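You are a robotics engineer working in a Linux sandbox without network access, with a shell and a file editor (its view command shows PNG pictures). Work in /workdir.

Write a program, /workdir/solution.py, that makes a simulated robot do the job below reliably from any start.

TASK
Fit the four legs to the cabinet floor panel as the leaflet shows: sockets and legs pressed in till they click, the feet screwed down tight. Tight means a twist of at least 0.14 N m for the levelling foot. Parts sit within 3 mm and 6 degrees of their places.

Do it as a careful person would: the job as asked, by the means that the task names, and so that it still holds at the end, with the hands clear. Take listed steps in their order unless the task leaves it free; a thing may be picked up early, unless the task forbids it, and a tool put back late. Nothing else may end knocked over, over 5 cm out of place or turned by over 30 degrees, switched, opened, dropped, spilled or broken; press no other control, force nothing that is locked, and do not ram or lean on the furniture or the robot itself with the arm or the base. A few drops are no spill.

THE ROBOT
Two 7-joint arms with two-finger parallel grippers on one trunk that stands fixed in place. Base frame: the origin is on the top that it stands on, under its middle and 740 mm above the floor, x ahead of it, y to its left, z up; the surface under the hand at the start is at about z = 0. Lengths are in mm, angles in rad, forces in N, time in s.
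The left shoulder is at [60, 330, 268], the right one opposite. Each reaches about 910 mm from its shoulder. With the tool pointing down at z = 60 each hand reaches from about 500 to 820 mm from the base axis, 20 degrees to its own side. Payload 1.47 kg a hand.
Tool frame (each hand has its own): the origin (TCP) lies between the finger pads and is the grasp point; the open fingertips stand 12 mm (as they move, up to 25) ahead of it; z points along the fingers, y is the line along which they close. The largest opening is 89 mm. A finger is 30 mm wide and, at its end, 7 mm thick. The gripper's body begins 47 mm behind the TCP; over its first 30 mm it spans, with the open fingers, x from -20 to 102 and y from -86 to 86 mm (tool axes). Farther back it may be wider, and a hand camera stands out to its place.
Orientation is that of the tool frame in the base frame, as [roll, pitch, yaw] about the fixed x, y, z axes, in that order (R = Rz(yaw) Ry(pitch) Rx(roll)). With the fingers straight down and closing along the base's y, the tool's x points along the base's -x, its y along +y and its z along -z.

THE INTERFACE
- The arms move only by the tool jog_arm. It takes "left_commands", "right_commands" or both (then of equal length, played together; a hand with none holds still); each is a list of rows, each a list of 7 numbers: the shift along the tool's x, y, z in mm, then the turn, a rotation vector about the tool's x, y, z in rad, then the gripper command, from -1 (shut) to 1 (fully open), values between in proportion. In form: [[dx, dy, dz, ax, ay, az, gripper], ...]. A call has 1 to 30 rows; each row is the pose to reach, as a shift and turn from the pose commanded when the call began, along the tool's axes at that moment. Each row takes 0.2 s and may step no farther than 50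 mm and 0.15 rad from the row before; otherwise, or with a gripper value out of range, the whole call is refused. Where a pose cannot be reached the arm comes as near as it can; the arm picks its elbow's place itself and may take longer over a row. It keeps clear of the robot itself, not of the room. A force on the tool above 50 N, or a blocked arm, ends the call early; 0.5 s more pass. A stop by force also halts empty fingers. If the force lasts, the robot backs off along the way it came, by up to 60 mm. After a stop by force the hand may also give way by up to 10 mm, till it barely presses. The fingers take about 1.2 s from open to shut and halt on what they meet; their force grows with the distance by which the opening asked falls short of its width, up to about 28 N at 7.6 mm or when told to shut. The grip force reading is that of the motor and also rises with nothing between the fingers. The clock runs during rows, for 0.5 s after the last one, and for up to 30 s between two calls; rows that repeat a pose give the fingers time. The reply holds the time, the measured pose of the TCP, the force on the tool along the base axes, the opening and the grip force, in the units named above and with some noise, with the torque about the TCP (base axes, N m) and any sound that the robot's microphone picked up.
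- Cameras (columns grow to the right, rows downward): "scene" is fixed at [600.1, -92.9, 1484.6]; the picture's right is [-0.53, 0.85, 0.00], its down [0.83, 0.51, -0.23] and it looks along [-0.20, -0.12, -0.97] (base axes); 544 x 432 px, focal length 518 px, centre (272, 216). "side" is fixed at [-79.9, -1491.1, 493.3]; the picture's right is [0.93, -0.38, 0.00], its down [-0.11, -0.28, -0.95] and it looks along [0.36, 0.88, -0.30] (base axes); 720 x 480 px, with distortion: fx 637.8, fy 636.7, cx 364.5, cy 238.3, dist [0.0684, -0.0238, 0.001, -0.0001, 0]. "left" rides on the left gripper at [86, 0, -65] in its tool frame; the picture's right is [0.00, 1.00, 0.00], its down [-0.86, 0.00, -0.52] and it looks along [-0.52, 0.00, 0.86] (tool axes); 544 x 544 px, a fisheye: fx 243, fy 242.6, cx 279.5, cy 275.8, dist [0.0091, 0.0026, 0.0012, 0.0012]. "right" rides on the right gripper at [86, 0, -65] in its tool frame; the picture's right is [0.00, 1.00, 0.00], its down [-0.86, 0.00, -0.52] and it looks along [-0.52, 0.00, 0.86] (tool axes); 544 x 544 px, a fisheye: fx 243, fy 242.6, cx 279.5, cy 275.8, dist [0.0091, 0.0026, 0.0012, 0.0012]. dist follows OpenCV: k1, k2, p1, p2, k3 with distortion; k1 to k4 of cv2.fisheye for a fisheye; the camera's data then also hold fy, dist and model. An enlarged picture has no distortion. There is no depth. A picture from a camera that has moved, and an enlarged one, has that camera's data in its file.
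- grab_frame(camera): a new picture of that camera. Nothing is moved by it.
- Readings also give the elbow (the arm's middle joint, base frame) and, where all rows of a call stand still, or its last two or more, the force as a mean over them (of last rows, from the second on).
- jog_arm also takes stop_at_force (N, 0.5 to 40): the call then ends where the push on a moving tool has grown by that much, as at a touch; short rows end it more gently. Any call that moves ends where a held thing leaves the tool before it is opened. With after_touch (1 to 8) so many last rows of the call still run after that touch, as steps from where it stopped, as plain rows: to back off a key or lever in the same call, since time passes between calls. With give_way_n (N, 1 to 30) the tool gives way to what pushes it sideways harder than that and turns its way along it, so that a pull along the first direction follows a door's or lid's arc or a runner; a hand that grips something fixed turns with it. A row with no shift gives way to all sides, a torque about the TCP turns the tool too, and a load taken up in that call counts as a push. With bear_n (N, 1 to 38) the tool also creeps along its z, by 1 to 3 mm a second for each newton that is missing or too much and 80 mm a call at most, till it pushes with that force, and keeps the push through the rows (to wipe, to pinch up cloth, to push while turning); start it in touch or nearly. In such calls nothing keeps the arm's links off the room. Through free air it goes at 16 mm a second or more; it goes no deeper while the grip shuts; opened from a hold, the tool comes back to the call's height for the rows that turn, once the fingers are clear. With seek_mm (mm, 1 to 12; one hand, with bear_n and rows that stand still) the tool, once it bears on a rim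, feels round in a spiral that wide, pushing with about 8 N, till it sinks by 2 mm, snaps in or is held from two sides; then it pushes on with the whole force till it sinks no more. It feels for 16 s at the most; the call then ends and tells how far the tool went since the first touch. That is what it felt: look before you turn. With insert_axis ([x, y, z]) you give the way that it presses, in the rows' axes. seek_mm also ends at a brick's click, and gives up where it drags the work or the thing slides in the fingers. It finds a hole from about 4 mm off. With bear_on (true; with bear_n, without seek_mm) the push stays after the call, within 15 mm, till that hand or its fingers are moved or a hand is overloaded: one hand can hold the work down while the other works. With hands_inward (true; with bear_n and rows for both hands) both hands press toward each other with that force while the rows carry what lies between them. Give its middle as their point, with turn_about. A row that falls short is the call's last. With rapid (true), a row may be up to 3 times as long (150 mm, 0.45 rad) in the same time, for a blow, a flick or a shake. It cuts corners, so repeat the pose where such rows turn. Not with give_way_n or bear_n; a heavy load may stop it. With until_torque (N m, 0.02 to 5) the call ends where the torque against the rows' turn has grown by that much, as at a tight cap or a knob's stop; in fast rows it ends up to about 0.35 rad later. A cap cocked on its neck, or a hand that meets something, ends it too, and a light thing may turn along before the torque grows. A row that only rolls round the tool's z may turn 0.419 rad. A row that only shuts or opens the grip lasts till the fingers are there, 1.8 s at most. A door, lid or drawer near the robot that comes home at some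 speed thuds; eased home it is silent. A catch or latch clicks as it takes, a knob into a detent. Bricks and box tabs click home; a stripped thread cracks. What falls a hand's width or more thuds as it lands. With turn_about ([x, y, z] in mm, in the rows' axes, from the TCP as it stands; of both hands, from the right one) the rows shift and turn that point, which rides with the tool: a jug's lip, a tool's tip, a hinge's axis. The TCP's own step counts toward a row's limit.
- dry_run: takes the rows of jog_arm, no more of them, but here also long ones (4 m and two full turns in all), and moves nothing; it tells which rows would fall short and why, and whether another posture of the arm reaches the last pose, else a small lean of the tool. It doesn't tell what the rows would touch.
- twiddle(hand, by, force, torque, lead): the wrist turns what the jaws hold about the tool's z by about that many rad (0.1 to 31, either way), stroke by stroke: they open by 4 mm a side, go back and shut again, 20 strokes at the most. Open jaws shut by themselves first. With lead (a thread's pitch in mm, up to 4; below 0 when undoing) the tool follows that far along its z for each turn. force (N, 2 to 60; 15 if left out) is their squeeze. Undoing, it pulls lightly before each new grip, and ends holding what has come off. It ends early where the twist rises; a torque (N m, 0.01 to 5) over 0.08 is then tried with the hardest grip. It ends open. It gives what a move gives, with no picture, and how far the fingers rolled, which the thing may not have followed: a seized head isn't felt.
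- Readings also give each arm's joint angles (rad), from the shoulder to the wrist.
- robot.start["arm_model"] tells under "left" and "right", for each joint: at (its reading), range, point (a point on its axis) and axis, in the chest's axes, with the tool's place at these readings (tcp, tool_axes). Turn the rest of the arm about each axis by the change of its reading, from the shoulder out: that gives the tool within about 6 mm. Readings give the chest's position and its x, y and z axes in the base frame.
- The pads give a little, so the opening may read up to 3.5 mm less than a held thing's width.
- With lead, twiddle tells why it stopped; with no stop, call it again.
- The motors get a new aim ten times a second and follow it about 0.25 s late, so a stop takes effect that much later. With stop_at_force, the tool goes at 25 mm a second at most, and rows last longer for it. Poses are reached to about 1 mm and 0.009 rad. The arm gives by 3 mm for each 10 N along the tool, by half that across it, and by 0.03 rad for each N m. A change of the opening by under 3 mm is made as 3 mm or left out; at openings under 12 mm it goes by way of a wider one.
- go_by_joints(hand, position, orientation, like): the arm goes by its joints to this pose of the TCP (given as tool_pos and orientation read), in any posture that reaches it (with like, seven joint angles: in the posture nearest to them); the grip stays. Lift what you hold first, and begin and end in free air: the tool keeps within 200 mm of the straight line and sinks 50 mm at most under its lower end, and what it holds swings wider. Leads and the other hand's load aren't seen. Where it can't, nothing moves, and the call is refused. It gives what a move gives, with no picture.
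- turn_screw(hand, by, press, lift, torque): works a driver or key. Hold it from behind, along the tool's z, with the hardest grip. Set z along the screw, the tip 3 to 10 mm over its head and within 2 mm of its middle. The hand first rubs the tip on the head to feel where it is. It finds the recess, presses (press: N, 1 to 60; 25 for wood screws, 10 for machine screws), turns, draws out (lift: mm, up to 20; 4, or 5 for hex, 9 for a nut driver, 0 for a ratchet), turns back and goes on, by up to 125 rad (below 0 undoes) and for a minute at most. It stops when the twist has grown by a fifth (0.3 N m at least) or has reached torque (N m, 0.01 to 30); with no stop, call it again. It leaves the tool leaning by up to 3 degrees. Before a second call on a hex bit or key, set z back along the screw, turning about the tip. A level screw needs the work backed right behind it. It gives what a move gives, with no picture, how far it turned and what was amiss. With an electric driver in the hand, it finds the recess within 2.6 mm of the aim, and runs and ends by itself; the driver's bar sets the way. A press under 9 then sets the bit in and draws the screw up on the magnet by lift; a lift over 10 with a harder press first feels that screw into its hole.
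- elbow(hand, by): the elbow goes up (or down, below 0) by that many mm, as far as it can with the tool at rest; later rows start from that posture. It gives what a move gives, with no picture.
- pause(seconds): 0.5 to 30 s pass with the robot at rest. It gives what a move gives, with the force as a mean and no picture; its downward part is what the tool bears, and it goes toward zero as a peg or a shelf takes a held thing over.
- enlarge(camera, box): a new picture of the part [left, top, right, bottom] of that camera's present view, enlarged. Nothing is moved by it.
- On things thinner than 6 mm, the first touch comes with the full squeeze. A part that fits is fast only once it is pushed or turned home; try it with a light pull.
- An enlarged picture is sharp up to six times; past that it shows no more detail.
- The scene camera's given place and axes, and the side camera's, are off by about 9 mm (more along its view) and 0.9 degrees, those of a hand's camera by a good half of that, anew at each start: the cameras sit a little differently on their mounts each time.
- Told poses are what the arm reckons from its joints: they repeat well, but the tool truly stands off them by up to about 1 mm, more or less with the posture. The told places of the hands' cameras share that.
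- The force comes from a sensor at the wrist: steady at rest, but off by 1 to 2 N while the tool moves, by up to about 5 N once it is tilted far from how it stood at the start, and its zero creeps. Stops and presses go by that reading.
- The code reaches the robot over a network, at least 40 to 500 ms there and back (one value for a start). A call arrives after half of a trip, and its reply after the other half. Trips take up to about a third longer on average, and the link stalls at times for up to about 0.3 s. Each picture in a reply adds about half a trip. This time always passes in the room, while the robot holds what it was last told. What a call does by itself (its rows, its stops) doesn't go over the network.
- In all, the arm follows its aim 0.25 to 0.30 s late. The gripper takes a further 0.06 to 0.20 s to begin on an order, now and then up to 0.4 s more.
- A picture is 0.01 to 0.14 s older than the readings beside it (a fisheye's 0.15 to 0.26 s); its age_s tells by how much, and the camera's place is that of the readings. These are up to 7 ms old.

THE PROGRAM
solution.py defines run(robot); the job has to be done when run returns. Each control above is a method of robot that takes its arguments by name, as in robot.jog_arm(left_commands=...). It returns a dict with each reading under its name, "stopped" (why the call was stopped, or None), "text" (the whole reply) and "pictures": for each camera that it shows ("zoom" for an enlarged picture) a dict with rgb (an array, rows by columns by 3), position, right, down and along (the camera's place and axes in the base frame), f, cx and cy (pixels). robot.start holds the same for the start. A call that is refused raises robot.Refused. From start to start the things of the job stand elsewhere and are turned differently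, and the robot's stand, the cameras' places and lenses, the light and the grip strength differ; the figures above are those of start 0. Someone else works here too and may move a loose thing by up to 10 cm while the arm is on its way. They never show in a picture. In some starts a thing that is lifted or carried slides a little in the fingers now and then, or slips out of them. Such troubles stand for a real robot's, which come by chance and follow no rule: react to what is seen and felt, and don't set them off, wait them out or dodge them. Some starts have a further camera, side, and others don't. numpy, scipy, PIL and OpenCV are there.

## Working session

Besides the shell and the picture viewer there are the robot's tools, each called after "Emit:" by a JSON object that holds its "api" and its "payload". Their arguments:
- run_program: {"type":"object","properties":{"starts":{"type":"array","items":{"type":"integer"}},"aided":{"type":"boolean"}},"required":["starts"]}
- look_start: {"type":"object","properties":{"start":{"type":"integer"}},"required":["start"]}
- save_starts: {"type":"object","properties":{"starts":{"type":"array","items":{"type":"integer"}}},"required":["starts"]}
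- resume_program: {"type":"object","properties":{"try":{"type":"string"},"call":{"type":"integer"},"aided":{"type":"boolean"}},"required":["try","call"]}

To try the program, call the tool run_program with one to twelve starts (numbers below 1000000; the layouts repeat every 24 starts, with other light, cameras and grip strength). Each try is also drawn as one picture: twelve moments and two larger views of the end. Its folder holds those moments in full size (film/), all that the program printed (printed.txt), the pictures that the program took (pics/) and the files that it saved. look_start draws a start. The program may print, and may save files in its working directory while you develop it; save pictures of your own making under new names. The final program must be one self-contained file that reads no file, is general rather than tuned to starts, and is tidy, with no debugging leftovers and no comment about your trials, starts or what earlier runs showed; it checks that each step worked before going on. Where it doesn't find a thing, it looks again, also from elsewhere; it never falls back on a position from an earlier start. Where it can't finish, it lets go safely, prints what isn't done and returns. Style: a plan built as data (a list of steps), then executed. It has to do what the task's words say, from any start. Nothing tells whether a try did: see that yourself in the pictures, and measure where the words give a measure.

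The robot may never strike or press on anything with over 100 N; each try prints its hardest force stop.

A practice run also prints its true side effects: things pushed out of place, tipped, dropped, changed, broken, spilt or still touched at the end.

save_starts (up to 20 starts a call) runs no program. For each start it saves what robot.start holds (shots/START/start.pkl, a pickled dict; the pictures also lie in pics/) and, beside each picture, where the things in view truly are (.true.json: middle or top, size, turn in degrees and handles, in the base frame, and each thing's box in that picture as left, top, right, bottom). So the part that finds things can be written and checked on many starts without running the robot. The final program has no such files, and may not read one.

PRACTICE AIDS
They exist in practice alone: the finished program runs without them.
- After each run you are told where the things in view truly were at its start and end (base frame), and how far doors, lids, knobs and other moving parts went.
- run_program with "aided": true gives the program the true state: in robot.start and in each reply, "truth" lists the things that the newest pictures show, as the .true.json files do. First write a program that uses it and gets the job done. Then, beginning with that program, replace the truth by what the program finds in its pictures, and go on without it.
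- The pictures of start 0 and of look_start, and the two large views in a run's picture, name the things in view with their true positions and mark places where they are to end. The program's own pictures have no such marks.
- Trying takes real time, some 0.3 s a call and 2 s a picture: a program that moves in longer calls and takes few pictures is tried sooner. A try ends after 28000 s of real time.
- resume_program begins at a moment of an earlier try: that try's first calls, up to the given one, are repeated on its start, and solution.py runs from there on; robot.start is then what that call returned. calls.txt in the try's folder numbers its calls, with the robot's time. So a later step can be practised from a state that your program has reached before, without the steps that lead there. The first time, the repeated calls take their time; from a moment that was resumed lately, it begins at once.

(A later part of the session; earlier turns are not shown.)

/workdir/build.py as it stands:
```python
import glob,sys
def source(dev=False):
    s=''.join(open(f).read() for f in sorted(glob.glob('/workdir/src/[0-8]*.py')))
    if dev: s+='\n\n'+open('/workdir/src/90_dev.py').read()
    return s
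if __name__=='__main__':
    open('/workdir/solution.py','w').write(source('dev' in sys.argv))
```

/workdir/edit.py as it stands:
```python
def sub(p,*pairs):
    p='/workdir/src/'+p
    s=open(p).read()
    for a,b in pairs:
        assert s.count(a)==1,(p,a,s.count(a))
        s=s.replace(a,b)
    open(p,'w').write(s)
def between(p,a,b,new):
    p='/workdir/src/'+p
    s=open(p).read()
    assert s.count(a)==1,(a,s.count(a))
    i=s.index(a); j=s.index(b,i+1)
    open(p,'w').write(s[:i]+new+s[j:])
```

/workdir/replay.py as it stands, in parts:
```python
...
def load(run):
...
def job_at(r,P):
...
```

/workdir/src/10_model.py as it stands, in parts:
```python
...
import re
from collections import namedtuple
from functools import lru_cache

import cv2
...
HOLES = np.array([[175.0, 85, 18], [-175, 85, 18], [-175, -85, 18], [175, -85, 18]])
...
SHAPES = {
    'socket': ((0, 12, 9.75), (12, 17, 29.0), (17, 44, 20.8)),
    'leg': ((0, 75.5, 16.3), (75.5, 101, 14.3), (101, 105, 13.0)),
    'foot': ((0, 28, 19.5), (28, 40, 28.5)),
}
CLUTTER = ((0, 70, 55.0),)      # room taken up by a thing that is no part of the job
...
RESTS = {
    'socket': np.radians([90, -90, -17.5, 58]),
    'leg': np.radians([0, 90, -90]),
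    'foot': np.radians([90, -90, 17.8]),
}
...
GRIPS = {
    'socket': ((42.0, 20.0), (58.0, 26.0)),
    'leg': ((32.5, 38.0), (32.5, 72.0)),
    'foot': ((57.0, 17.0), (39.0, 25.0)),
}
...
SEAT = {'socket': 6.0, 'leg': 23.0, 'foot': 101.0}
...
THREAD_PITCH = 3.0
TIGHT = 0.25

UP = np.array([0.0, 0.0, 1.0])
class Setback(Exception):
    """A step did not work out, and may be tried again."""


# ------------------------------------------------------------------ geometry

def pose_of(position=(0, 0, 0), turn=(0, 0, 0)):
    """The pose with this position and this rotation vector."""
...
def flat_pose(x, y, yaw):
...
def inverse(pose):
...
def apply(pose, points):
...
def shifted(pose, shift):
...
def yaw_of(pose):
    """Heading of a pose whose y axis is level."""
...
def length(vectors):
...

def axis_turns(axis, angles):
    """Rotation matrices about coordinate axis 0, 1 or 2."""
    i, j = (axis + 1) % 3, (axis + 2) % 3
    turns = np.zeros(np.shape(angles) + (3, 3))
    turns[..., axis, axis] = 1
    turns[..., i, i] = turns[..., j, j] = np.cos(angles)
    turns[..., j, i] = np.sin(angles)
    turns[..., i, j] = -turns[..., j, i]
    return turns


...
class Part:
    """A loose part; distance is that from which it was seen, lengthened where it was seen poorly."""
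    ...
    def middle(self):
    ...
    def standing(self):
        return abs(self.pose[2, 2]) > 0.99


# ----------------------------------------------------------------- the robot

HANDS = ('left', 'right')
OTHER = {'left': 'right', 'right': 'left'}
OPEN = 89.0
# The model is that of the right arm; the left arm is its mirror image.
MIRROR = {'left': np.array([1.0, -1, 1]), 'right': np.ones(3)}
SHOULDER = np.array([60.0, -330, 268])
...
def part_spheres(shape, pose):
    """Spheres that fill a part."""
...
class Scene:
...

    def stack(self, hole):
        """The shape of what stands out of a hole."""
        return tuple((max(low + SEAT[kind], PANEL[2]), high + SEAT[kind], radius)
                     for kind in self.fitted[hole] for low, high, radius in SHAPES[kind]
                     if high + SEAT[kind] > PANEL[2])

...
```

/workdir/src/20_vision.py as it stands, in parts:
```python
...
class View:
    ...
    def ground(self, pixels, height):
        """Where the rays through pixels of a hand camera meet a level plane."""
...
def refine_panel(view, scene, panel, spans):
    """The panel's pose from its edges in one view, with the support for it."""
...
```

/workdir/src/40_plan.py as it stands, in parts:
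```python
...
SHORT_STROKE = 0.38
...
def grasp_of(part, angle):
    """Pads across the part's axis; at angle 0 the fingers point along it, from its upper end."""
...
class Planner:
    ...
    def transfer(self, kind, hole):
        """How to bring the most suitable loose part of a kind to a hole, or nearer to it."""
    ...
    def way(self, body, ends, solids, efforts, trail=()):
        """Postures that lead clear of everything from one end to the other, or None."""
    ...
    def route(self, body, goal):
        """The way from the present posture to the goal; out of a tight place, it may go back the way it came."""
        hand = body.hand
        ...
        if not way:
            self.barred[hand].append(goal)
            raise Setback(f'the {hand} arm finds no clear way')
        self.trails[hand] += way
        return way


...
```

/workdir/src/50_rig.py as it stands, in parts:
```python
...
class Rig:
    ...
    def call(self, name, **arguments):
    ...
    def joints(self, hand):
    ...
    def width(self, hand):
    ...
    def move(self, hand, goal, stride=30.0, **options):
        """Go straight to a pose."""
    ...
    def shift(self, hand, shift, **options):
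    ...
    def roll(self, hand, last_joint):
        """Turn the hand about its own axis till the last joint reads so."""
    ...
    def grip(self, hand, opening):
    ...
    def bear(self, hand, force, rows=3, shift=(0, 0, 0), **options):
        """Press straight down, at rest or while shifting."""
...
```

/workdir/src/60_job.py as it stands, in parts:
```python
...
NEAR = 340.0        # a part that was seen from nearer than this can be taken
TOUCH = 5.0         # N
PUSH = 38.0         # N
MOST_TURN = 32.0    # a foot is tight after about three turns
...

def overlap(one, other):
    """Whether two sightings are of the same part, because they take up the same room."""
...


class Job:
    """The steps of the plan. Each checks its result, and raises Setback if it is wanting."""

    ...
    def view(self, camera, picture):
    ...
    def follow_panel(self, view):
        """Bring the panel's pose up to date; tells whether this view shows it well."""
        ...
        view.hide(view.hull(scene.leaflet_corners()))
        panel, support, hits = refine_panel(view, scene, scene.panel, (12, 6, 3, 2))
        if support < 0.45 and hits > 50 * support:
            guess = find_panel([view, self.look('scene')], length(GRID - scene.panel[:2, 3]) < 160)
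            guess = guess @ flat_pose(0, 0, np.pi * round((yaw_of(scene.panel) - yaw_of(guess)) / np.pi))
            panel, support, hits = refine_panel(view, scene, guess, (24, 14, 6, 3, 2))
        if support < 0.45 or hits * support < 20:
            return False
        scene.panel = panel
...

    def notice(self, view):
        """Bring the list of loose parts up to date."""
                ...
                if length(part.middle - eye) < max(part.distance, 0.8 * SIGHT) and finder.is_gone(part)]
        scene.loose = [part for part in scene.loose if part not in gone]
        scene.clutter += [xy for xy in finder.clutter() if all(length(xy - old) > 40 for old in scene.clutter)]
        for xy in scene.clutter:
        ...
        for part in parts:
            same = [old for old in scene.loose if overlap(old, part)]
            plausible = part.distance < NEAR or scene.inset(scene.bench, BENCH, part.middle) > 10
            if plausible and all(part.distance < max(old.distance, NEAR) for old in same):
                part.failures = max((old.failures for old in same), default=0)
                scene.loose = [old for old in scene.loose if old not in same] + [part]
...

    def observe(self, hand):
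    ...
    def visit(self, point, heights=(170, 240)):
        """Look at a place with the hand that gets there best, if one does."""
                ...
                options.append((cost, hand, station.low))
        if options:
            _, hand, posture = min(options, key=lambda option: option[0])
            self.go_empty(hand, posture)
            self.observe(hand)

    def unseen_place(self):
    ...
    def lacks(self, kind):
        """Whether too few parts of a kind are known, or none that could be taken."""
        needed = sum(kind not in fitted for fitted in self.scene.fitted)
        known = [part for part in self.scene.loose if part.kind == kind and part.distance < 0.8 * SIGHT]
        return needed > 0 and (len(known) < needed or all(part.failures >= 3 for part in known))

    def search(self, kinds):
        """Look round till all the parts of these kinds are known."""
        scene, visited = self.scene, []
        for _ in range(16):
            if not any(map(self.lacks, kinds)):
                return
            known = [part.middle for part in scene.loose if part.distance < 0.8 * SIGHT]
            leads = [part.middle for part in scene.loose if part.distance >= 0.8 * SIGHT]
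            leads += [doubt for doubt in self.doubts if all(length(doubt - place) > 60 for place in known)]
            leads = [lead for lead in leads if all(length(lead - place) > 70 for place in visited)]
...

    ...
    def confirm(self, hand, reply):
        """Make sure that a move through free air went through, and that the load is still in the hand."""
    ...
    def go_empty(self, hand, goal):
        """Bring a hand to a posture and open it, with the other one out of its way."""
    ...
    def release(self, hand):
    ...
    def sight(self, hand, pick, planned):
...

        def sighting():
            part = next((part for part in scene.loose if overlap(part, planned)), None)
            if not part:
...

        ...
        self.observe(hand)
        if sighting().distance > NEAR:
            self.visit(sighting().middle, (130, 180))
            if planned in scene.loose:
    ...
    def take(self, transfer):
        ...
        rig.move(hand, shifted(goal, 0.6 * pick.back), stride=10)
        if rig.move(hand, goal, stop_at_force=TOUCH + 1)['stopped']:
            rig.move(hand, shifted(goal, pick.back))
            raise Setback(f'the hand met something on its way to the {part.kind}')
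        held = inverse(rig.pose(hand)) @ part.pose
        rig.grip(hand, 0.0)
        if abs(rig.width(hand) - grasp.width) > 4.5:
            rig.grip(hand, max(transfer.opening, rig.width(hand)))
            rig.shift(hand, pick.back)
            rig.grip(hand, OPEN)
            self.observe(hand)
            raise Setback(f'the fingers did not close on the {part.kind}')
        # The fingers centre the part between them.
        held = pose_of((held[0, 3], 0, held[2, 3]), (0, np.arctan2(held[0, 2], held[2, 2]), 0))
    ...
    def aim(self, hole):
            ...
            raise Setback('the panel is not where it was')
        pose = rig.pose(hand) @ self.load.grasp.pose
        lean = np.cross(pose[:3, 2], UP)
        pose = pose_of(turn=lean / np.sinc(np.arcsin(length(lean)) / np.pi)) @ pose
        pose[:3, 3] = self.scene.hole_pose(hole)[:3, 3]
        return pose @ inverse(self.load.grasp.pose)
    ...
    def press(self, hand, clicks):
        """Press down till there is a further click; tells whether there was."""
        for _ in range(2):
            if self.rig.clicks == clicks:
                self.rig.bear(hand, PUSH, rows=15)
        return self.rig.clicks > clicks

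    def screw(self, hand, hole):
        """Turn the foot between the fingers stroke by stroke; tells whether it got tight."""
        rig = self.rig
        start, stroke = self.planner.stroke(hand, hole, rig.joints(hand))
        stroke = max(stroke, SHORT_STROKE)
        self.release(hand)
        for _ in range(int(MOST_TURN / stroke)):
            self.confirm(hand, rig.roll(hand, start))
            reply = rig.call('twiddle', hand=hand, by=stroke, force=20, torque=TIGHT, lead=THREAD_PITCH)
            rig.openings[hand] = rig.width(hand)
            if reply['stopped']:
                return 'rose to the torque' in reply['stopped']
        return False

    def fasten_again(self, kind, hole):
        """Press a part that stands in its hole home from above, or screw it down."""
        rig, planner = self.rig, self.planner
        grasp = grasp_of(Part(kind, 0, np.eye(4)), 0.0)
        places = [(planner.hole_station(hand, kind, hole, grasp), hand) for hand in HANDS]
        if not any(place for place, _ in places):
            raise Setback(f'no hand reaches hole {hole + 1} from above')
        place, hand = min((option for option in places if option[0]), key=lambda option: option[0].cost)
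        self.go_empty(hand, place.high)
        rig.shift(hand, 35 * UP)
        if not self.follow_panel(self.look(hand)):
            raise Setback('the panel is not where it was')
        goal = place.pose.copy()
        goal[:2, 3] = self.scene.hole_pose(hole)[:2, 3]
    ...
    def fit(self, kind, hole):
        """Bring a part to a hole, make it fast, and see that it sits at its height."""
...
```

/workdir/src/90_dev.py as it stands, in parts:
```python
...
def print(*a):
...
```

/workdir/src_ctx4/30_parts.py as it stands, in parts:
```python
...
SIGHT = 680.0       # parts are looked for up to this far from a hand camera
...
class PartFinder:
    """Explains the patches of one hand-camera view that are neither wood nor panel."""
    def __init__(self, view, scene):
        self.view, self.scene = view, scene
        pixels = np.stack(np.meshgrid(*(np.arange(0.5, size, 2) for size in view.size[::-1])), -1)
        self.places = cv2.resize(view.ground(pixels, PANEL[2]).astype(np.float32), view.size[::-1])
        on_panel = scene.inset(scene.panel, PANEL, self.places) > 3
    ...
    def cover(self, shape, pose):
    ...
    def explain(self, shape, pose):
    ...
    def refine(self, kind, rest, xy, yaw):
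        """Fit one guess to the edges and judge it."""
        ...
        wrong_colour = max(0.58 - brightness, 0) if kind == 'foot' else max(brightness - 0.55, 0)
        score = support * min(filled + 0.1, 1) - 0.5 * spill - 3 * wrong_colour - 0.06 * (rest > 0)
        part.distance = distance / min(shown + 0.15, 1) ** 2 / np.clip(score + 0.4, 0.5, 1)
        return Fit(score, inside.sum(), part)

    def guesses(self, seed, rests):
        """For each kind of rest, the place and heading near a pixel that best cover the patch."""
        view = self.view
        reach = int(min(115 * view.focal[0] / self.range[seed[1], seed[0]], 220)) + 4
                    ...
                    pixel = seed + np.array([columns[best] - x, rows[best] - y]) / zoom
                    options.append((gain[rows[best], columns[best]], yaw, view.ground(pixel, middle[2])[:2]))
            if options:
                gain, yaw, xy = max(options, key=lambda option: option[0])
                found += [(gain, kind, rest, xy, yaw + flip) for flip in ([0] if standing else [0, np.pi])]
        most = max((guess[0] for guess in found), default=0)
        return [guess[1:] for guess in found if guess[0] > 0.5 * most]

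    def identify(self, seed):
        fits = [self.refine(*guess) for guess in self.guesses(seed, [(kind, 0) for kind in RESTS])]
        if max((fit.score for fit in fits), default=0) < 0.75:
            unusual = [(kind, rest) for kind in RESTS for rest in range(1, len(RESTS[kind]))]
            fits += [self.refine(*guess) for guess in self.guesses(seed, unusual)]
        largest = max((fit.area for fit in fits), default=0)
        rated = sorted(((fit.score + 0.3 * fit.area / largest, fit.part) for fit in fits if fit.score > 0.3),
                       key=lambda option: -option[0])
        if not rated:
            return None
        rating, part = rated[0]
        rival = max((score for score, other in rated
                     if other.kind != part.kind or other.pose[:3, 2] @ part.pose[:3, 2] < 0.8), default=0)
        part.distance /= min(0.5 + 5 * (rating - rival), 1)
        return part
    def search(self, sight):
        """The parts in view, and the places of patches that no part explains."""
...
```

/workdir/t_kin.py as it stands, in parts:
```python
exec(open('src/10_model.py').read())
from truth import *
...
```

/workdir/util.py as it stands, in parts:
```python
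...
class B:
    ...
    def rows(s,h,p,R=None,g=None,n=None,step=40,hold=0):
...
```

```bash
cd /workdir && export OMP_NUM_THREADS=1 OPENBLAS_NUM_THREADS=1 && rm -rf src_ctx5 && cp -r src src_ctx5 && python3 - <<'E'
from edit import *
sub('10_model.py',
("TIGHT = 0.25\n","TIGHT = 0.22        # N m\n"),
("""        return abs(self.pose[2, 2]) > 0.99
""","""        return abs(self.pose[2, 2]) > 0.99

    def is_like(self, other):
        return self.kind == other.kind and self.pose[:3, 2] @ other.pose[:3, 2] > 0.8

    def overlaps(self, other):
        \"\"\"Whether two sightings take up the same room, and so are of the same part.\"\"\"
        a, b = (part_spheres(part.shape, part.pose) for part in (self, other))
        return (length(a[:, None, :3] - b[:, :3]) < 0.7 * (a[:, 3:] + b[:, 3])).any()
"""),
("""    def stack(self, hole):
""","""    def needed(self, kind):
        return sum(kind not in fitted for fitted in self.fitted)

    def stack(self, hole):
"""))
sub('30_parts.py',
("""        self.view, self.scene = view, scene
""","""        self.view, self.scene = view, scene
        self.kinds = [kind for kind in SHAPES if scene.needed(kind)]
"""),
("- 3 * wrong_colour - 0.06","- len(self.kinds) * wrong_colour - 0.06"),
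("""        fits = [self.refine(*guess) for guess in self.guesses(seed, [(kind, 0) for kind in RESTS])]
""","""        fits = [self.refine(*guess) for guess in self.guesses(seed, [(kind, 0) for kind in self.kinds])]
"""),
("""            unusual = [(kind, rest) for kind in RESTS for rest in range(1, len(RESTS[kind]))]
            fits += [self.refine(*guess) for guess in self.guesses(seed, unusual)]
""","""            unusual = [(kind, rest) for kind in self.kinds for rest in range(1, len(RESTS[kind]))]
            former = [(old.kind, old.rest, old.middle[:2], yaw_of(old.pose)) for old in self.scene.loose
                      if old.kind in self.kinds and self.cover(old.shape, old.pose)[seed[1], seed[0]]]
            fits += [self.refine(*guess) for guess in self.guesses(seed, unusual) + former]
"""),
("""        rival = max((score for score, other in rated
                     if other.kind != part.kind or other.pose[:3, 2] @ part.pose[:3, 2] < 0.8), default=0)
""","""        rival = max((score for score, other in rated if not other.is_like(part)), default=0)
"""))
between('60_job.py','def overlap(one, other):','class Job:','')
sub('60_job.py',
("""        panel, support, hits = refine_panel(view, scene, scene.panel, (12, 6, 3, 2))
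        if support < 0.45 and hits > 50 * support:
""","""        panel, support, hits = fit = refine_panel(view, scene, scene.panel, (12, 6, 3, 2))
        if support < 0.6 and hits > 50 * support:
"""),
("""            panel, support, hits = refine_panel(view, scene, guess, (24, 14, 6, 3, 2))
        if support < 0.45 or hits * support < 20:
""","""            other = refine_panel(view, scene, guess, (24, 14, 6, 3, 2))
            panel, support, hits = other if other[1] > support + 0.05 else fit
        moved = length(apply(panel, HOLES) - apply(scene.panel, HOLES)).max()
        if support < (0.45 if moved < 12 else 0.6) or hits * support < 20:
"""),
("if overlap(old, part)]","if old.overlaps(part)]"),
("""            if plausible and all(part.distance < max(old.distance, NEAR) for old in same):
""","""            if plausible and all(part.distance < max(old.distance, NEAR * old.is_like(part)) for old in same):
"""),
("""        scene.loose = [part for part in scene.loose if part not in gone]
""","""        scene.loose = [part for part in scene.loose if part not in gone and part.kind in finder.kinds]
"""),
("""        if options:
            _, hand, posture = min(options, key=lambda option: option[0])
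            self.go_empty(hand, posture)
            self.observe(hand)
""","""        for _, hand, posture in sorted(options, key=lambda option: option[0]):
            with suppress(NoWay):
                self.go_empty(hand, posture)
                return self.observe(hand)
"""),
("""        needed = sum(kind not in fitted for fitted in self.scene.fitted)
""","""        needed = self.scene.needed(kind)
"""),
("""        scene, visited = self.scene, []
""","""        scene, visited = self.scene, []
        if any(map(self.lacks, kinds)):
            # Where there are too many of a kind, one of them has been mistaken.
            for part in scene.loose:
                if sum(other.kind == part.kind for other in scene.loose) > scene.needed(part.kind):
                    part.distance = max(part.distance, 0.8 * SIGHT)
"""),
("if overlap(part, planned)), None)","if part.overlaps(planned)), None)"),
("""        if sighting().distance > NEAR:
            self.visit(""","""        if not sighting().is_like(planned):
            sighting().distance = max(sighting().distance, 1.4 * NEAR)
        if sighting().distance > NEAR:
            self.visit("""),
("""        if rig.move(hand, goal, stop_at_force=TOUCH + 1)['stopped']:
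            rig.move(hand, shifted(goal, pick.back))
            raise Setback(f'the hand met something on its way to the {part.kind}')
        held = inverse(rig.pose(hand)) @ part.pose
        rig.grip(hand, 0.0)
        if abs(rig.width(hand) - grasp.width) > 4.5:
            rig.grip(hand, max(transfer.opening, rig.width(hand)))
            rig.shift(hand, pick.back)
            rig.grip(hand, OPEN)
            self.observe(hand)
            raise Setback(f'the fingers did not close on the {part.kind}')
""","""        blocked = rig.move(hand, goal, stop_at_force=TOUCH + 1)['stopped']
        held = inverse(rig.pose(hand)) @ part.pose
        if not blocked:
            rig.grip(hand, 0.0)
        if blocked or abs(rig.width(hand) - grasp.width) > 4.5:
            rig.grip(hand, max(transfer.opening, rig.width(hand)))
            rig.move(hand, shifted(goal, pick.back))
            rig.grip(hand, OPEN)
            part.distance = 1.4 * NEAR
            self.observe(hand)
            raise Setback(f'the fingers did not get round the {part.kind}')
"""),
("""        for _ in range(2):
            if self.rig.clicks == clicks:
                self.rig.bear(hand, PUSH, rows=15)
""","""        for force in (0.7 * PUSH, PUSH, PUSH):
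            if self.rig.clicks == clicks:
                self.rig.bear(hand, force, rows=15)
"""))
between('60_job.py',"    def screw(self, hand, hole):","    def fasten_again",'''    def screw(self, hand, hole):
        """Turn the foot between the fingers stroke by stroke; tells whether it got tight."""
        rig = self.rig
        start, stroke = self.planner.stroke(hand, hole, rig.joints(hand))
        place, turned = rig.pose(hand)[:3, 3], 0.0
        lowest = SEAT['foot'] + grasp_of(Part('foot', 0, np.eye(4)), 0.0).pose[2, 3]
        self.release(hand)
        while turned < MOST_TURN:
            self.confirm(hand, rig.roll(hand, start))
            pose = rig.pose(hand)
            goal = upright(pose, -UP)
            goal[:3, 3] = *place[:2], max(place[2] - turned * THREAD_PITCH / (2 * np.pi), lowest)
            if length(goal[:3, 3] - pose[:3, 3]) > 2.5 or length(pose[:2, 2]) > 0.045:
                self.confirm(hand, rig.move(hand, goal))
            stroke = max(stroke, SHORT_STROKE)
            reply = rig.call('twiddle', hand=hand, by=stroke, force=20, torque=TIGHT, lead=THREAD_PITCH)
            rig.openings[hand] = max(rig.width(hand), GRIPS['foot'][0][0] + 12)
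            turned += max(reply.get('fingers rolled', stroke), SHORT_STROKE)
            if reply['stopped'] and 'no room' not in reply['stopped']:
                return 'rose to the torque' in reply['stopped']
            if reply['stopped']:
                rig.grip(hand, rig.openings[hand])
                start, stroke = self.planner.stroke(hand, hole, rig.joints(hand))
                start, stroke = start + MIRROR[hand][1] * stroke / 4, stroke / 2
        return False

''')
sub('60_job.py',
("""        pose = rig.pose(hand) @ self.load.grasp.pose
        lean = np.cross(pose[:3, 2], UP)
        pose = pose_of(turn=lean / np.sinc(np.arcsin(length(lean)) / np.pi)) @ pose
""","""        pose = upright(rig.pose(hand) @ self.load.grasp.pose, UP)
"""))
sub('10_model.py',
("""def axis_turns(""","""def upright(pose, way):
    \"\"\"The pose, turned on the spot as little as will make its z axis point this way.\"\"\"
    lean = np.cross(pose[:3, 2], way)
    turned = pose_of(turn=lean / np.sinc(np.arcsin(length(lean)) / np.pi)) @ pose
    turned[:3, 3] = pose[:3, 3]
    return turned


def axis_turns("""),
("""    \"\"\"A step did not work out, and may be tried again.\"\"\"
""","""    \"\"\"A step did not work out, and may be tried again.\"\"\"


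class NoWay(Setback):
    \"\"\"An arm finds no clear way to a posture.\"\"\"
"""),
("from collections import namedtuple\n","from collections import namedtuple\nfrom contextlib import suppress\n"))
sub('40_plan.py',("raise Setback(f'the {hand} arm finds no clear way')","raise NoWay(f'the {hand} arm finds no clear way')"))
E
grep -n "overlap" src/*.py; python3 replay.py 022_start41 54 | tail -12; python3 replay.py 022_start40 47 48 52 | grep -v "score 0.00"; python3 -c "
from replay import *
print(grasp_of(Part('foot',0,np.eye(4)),0.0).pose)"
```

```text
src/10_model.py:153:    def overlaps(self, other):
src/40_plan.py:28:    overlap = 12.5 if part.kind == 'leg' and not part.standing else PAD
src/40_plan.py:32:    origin = across * (PAD * abs(cosine) + tip * abs(sine) - overlap) + axis * along
src/60_job.py:79:            same = [old for old in scene.loose if old.overlaps(part)]
src/60_job.py:215:            part = next((part for part in scene.loose if part.overlaps(planned)), None)
47 level 178.78459 clutter [array([ 731.15, -738.2 ]), array([ 664.48, -774.65])]
    foot 0 [ 251. -720.] 0 -> [ 250. -720.   20.] score 0.82 area 3035 shown 1.02 filled 0.97 spill 0.00
    foot 0 [ 172. -654.] 0 -> [ 172. -656.   20.] score 0.38 area 3661 shown 1.03 filled 0.92 spill 0.00
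    foot 1 [ 182. -649.] 0 -> [ 179. -652.   20.] score 0.05 area 3267 shown 1.02 filled 0.89 spill 0.15
    foot 2 [ 169. -659.] 38 -> [ 169. -656.   25.] score 0.15 area 3133 shown 0.96 filled 0.96 spill 0.07
[('foot', 0, array([435.,  60.,  20.]), np.float64(287.7606714140557)), ('foot', 0, array([ 250., -720.,   20.]), np.float64(260.3557774814306)), ('foot', 0, array([ 172., -656.,   20.]), np.float64(298.09430996070836))] [array([ 105.14, -651.24,   20.  ])]
48 level 168.63243 clutter [array([ 731.15, -738.2 ]), array([ 664.48, -774.65])]
    foot 0 [ 250. -721.] 0 -> [ 250. -720.   20.] score 0.87 area 1509 shown 1.05 filled 0.97 spill 0.00
    foot 0 [ 171. -658.] 0 -> [ 172. -654.   20.] score 0.42 area 1699 shown 1.04 filled 0.90 spill 0.02
    foot 1 [ 180. -650.] 0 -> [ 179. -647.   20.] score 0.10 area 1524 shown 1.04 filled 0.91 spill 0.09
    foot 2 [ 170. -651.] 284 -> [ 172. -650.   25.] score 0.34 area 1552 shown 0.99 filled 0.96 spill 0.02
    foot 2 [ 170. -651.] 464 -> [ 163. -656.   25.] score -0.00 area 1337 shown 0.96 filled 0.84 spill 0.22
[('foot', 0, array([435.,  60.,  20.]), np.float64(287.7606714140557)), ('foot', 0, array([ 250., -720.,   20.]), np.float64(260.3557774814306)), ('foot', 0, array([ 172., -654.,   20.]), np.float64(395.6421993499551))] []
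52 level 154.53755 clutter [array([ 731.15, -738.2 ]), array([ 664.48, -774.65]), array([ 607.32, -752.34])]
    foot 0 [ 249. -721.] 0 -> [ 250. -721.   20.] score 0.75 area 4331 shown 1.02 filled 0.99 spill 0.00
    foot 0 [ 473. -589.] 0 -> [ 473. -589.   20.] score 0.32 area 587 shown 0.55 filled 0.98 spill 0.24
    foot 1 [ 486. -589.] 0 -> [ 487. -592.   20.] score 0.70 area 778 shown 0.75 filled 0.98 spill 0.00
    foot 2 [ 459. -594.] 322 -> [ 455. -597.   25.] score 0.41 area 730 shown 0.61 filled 0.96 spill 0.07
    foot 1 [ 486. -594.] 0 -> [ 487. -592.   20.] score 0.69 area 784 shown 0.75 filled 0.98 spill 0.00
[('foot', 0, array([435.,  60.,  20.]), np.float64(287.7606714140557)), ('foot', 1, array([ 486., -594.,   20.]), np.float64(328.562857335017)), ('foot', 0, array([ 250., -721.,   20.]), np.float64(214.56239292937326))] []
[[-1.    0.    0.    0.  ]
 [ 0.    1.    0.    0.  ]
 [-0.    0.   -1.   38.62]
 [ 0.    0.    0.    1.  ]]Traceback (most recent call last):
  File "/workdir/replay.py", line 32, in <module>
    v=j.view(r['camera'],pic); j.follow_panel(v)
                               ~~~~~~~~~~~~~~^^^
  File "<string>", line 1645, in follow_panel
  File "<string>", line 1631, in look
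  File "<string>", line 1542, in picture
  File "<string>", line 1523, in call
AttributeError: 'FakeRobot' object has no attribute 'pause'
```

```bash
cd /workdir && export OMP_NUM_THREADS=1 OPENBLAS_NUM_THREADS=1 && python3 - <<'E'
from edit import *
sub('30_parts.py',
("np.clip(score + 0.4, 0.5, 1)","np.clip(score / 0.6, 0.5, 1)"),
("""    def guesses(self, seed, rests):
        \"\"\"For each kind of rest, the place and heading near a pixel that best cover the patch.\"\"\"
""","""    def guesses(self, seed, rests, every_heading=False):
        \"\"\"For each kind of rest, the place and heading near a pixel that best cover the patch.\"\"\"
"""),
("""                    options.append((gain[rows[best], columns[best]], yaw, view.ground(pixel, middle[2])[:2]))
            if options:
                gain, yaw, xy = max(options, key=lambda option: option[0])
                found += [(gain, kind, rest, xy, yaw + flip) for flip in ([0] if standing else [0, np.pi])]
        most = max((guess[0] for guess in found), default=0)
        return [guess[1:] for guess in found if guess[0] > 0.5 * most]
""","""                    options.append((gain[rows[best], columns[best]], kind, rest, view.ground(pixel, middle[2])[:2], yaw))
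            if every_heading or standing:
                found += options
            elif options:
                *best, yaw = max(options, key=lambda option: option[0])
                found += [(*best, yaw), (*best, yaw + np.pi)]
        most = max((guess[0] for guess in found), default=0)
        return [guess[1:] for guess in found if guess[0] > (0.7 if every_heading else 0.5) * most]
"""))
between('30_parts.py',"    def identify(self, seed):","        largest = max(",'''    def identify(self, seed):
        """The part that best explains the patch at a pixel, or None. Less usual rests are tried only in doubt."""
        usual = [(kind, 0) for kind in self.kinds]
        unusual = [(kind, rest) for kind in self.kinds for rest in range(1, len(RESTS[kind]))]
        fits = [self.refine(*guess) for guess in self.guesses(seed, usual)]
        if all(fit.score < 0.75 for fit in fits):
            former = [(old.kind, old.rest, old.middle[:2], yaw_of(old.pose)) for old in self.scene.loose
                      if old.kind in self.kinds and self.cover(old.shape, old.pose)[seed[1], seed[0]]]
            fits += [self.refine(*guess) for guess in self.guesses(seed, unusual) + former]
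        if all(fit.score < 0.55 for fit in fits) and self.range[seed[1], seed[0]] < 400:
            fits += [self.refine(*guess) for guess in self.guesses(seed, usual + unusual, every_heading=True)]
''')
E
sed -i "s#v=j.view(r\['camera'\],pic); j.follow_panel(v)#v=j.view(r['camera'],pic); j.look=lambda c:v; j.follow_panel(v)#" replay.py
cat > t_find.py <<'E'
# replays notice() on all logged hand pictures where truth is available and rates the near sightings
from replay import *
import time
KIND={'corner socket':'socket','threaded leg':'leg','levelling foot':'foot'}
good=bad=0;tt=[]
for a in sys.argv[1:]:
  for d in sorted(glob.glob(f'runs/{a}*')):
    run,rec,P=load(d[5:])
    for r in rec:
        if r['load'] or r['camera']=='scene' or r['panel'] is None or not r['truth'] or not np.any(r['mounts'][r['camera']]): continue
        if len(rec)>90 and r['n']>75: continue
        j,pic=job_at(r,P); v=j.view(r['camera'],pic); j.look=lambda c:v; j.follow_panel(v)
        t=time.time(); F=PartFinder(v,j.scene)
        for xy in j.scene.clutter: F.explain(CLUTTER,flat_pose(*xy,0))
        parts,_=F.search(SIGHT); tt.append(time.time()-t)
        for p in parts:
            if p.distance>SIGHT*0.8: continue
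            th=[t for t in r['truth'] if t['name'] in KIND]
            if not th: continue
            t=min(th,key=lambda t:length(p.middle[:2]-t['centre'][:2])); e=length(p.middle[:2]-t['centre'][:2])
            ok=KIND[t['name']]==p.kind and e<7 and abs(p.middle[2]-t['centre'][2])<3.1
            if ok and p.kind=='leg' and not p.standing: ok=abs((np.degrees(yaw_of(p.pose))-t['yaw']+180)%360-180)<15
            good+=ok;bad+=not ok
            if not ok: print(d[5:],r['n'],p.kind,p.rest,p.middle.round(),'yaw %.0f r%.0f'%(np.degrees(yaw_of(p.pose)),p.distance),'| true',t['name'],t['centre'],t['yaw'],'e%.1f'%e,flush=True)
print(good,bad,'time mean %.2f max %.2f'%(np.mean(tt),np.max(tt)))
E
(python3 t_find.py 022_start2 022_start3 > p1.txt 2>&1 &); python3 t_find.py 022_start4 2>&1 | cut -c1-170; sleep 20; cut -c1-170 p1.txt
```

```text
022_start41 37 leg 0 [ 447. -247.   16.] yaw -82 r341 | true threaded leg [447.0, -247.0, 16.0] -173.0 e0.2
022_start41 38 leg 0 [ 448. -246.   16.] yaw -82 r200 | true threaded leg [447.0, -247.0, 16.0] -173.0 e1.2
022_start41 39 leg 0 [ 501. -425.   16.] yaw -90 r238 | true threaded leg [500.0, -425.0, 16.0] 180.0 e0.6
022_start44 39 leg 0 [694. 343.  16.] yaw -126 r264 | true threaded leg [694.0, 343.0, 16.0] -36.0 e0.3
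022_start44 40 leg 0 [693. 342.  16.] yaw -126 r242 | true threaded leg [694.0, 343.0, 16.0] -36.0 e0.8
022_start45 33 leg 0 [168.  76.  16.] yaw -179 r240 | true threaded leg [168.0, 76.0, 16.0] -90.0 e0.3
022_start45 34 leg 0 [168.  76.  16.] yaw -179 r240 | true threaded leg [168.0, 76.0, 16.0] -90.0 e0.4
022_start45 43 foot 0 [ 138. -593.   20.] yaw 0 r454 | true levelling foot [131.0, -593.0, 20.0] -85.0 e7.1
022_start46 21 leg 0 [174. 280.  16.] yaw 10 r481 | true threaded leg [172.0, 279.0, 16.0] -176.0 e2.8
022_start46 32 leg 0 [444. 110.  34.] yaw -90 r234 | true threaded leg [443.0, 110.0, 34.0] 0.0 e0.9
022_start46 39 leg 0 [424.  94.  34.] yaw 135 r248 | true threaded leg [424.0, 94.0, 34.0] 44.0 e0.4
022_start46 43 leg 0 [ 836. -109.   16.] yaw 95 r257 | true threaded leg [837.0, -109.0, 16.0] 5.0 e0.6
022_start46 44 leg 0 [ 836. -109.   16.] yaw 95 r253 | true threaded leg [837.0, -109.0, 16.0] 5.0 e0.7
022_start46 45 leg 0 [ 772. -133.   16.] yaw 106 r254 | true threaded leg [772.0, -132.0, 16.0] 17.0 e1.0
022_start46 46 leg 0 [ 771. -130.   16.] yaw 107 r234 | true threaded leg [772.0, -132.0, 16.0] 17.0 e1.8
277 15 time mean 0.25 max 2.02
022_start24 20 leg 0 [523. -17.  16.] yaw -73 r416 | true threaded leg [531.0, -22.0, 16.0] 112.0 e8.9
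022_start27 23 leg 0 [143.  14.  16.] yaw 82 r544 | true threaded leg [150.0, 8.0, 16.0] 81.0 e9.6
022_start39 36 leg 0 [229. -90.  16.] yaw -132 r346 | true threaded leg [230.0, -90.0, 16.0] 138.0 e1.1
022_start39 37 leg 0 [229. -96.  16.] yaw -132 r366 | true threaded leg [230.0, -90.0, 16.0] 138.0 e5.8
022_start39 40 leg 0 [229. -91.  16.] yaw -132 r202 | true threaded leg [230.0, -90.0, 16.0] 138.0 e1.1
022_start39 44 leg 0 [ 472. -552.   16.] yaw -90 r250 | true threaded leg [473.0, -551.0, 16.0] 0.0 e1.3
022_start39 45 leg 0 [ 472. -552.   16.] yaw -90 r250 | true threaded leg [473.0, -551.0, 16.0] 0.0 e1.3
312 7 time mean 0.26 max 1.23
```

```bash
cd /workdir && export OMP_NUM_THREADS=1 OPENBLAS_NUM_THREADS=1 && python3 replay.py 022_start41 54 | tail -1; python3 replay.py 022_start40 47 48 | grep "^\["; python3 build.py dev; python3 -c "import solution"; rm -f log.txt
```

```text
[('foot', 0, array([438., 412.,  20.]), np.float64(331.6831423523373)), ('foot', 2, array([ 159., -365.,   25.]), np.float64(261.5413288580503))] []
[('foot', 0, array([435.,  60.,  20.]), np.float64(287.7606714140557)), ('foot', 0, array([ 250., -720.,   20.]), np.float64(260.3557774814306)), ('foot', 2, array([ 177., -654.,   25.]), np.float64(234.09957074619476))] [array([ 105.14, -651.24,   20.  ])]
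[('foot', 0, array([435.,  60.,  20.]), np.float64(287.7606714140557)), ('foot', 0, array([ 250., -720.,   20.]), np.float64(260.3557774814306)), ('foot', 2, array([ 178., -655.,   25.]), np.float64(328.5923282033056))] []
```

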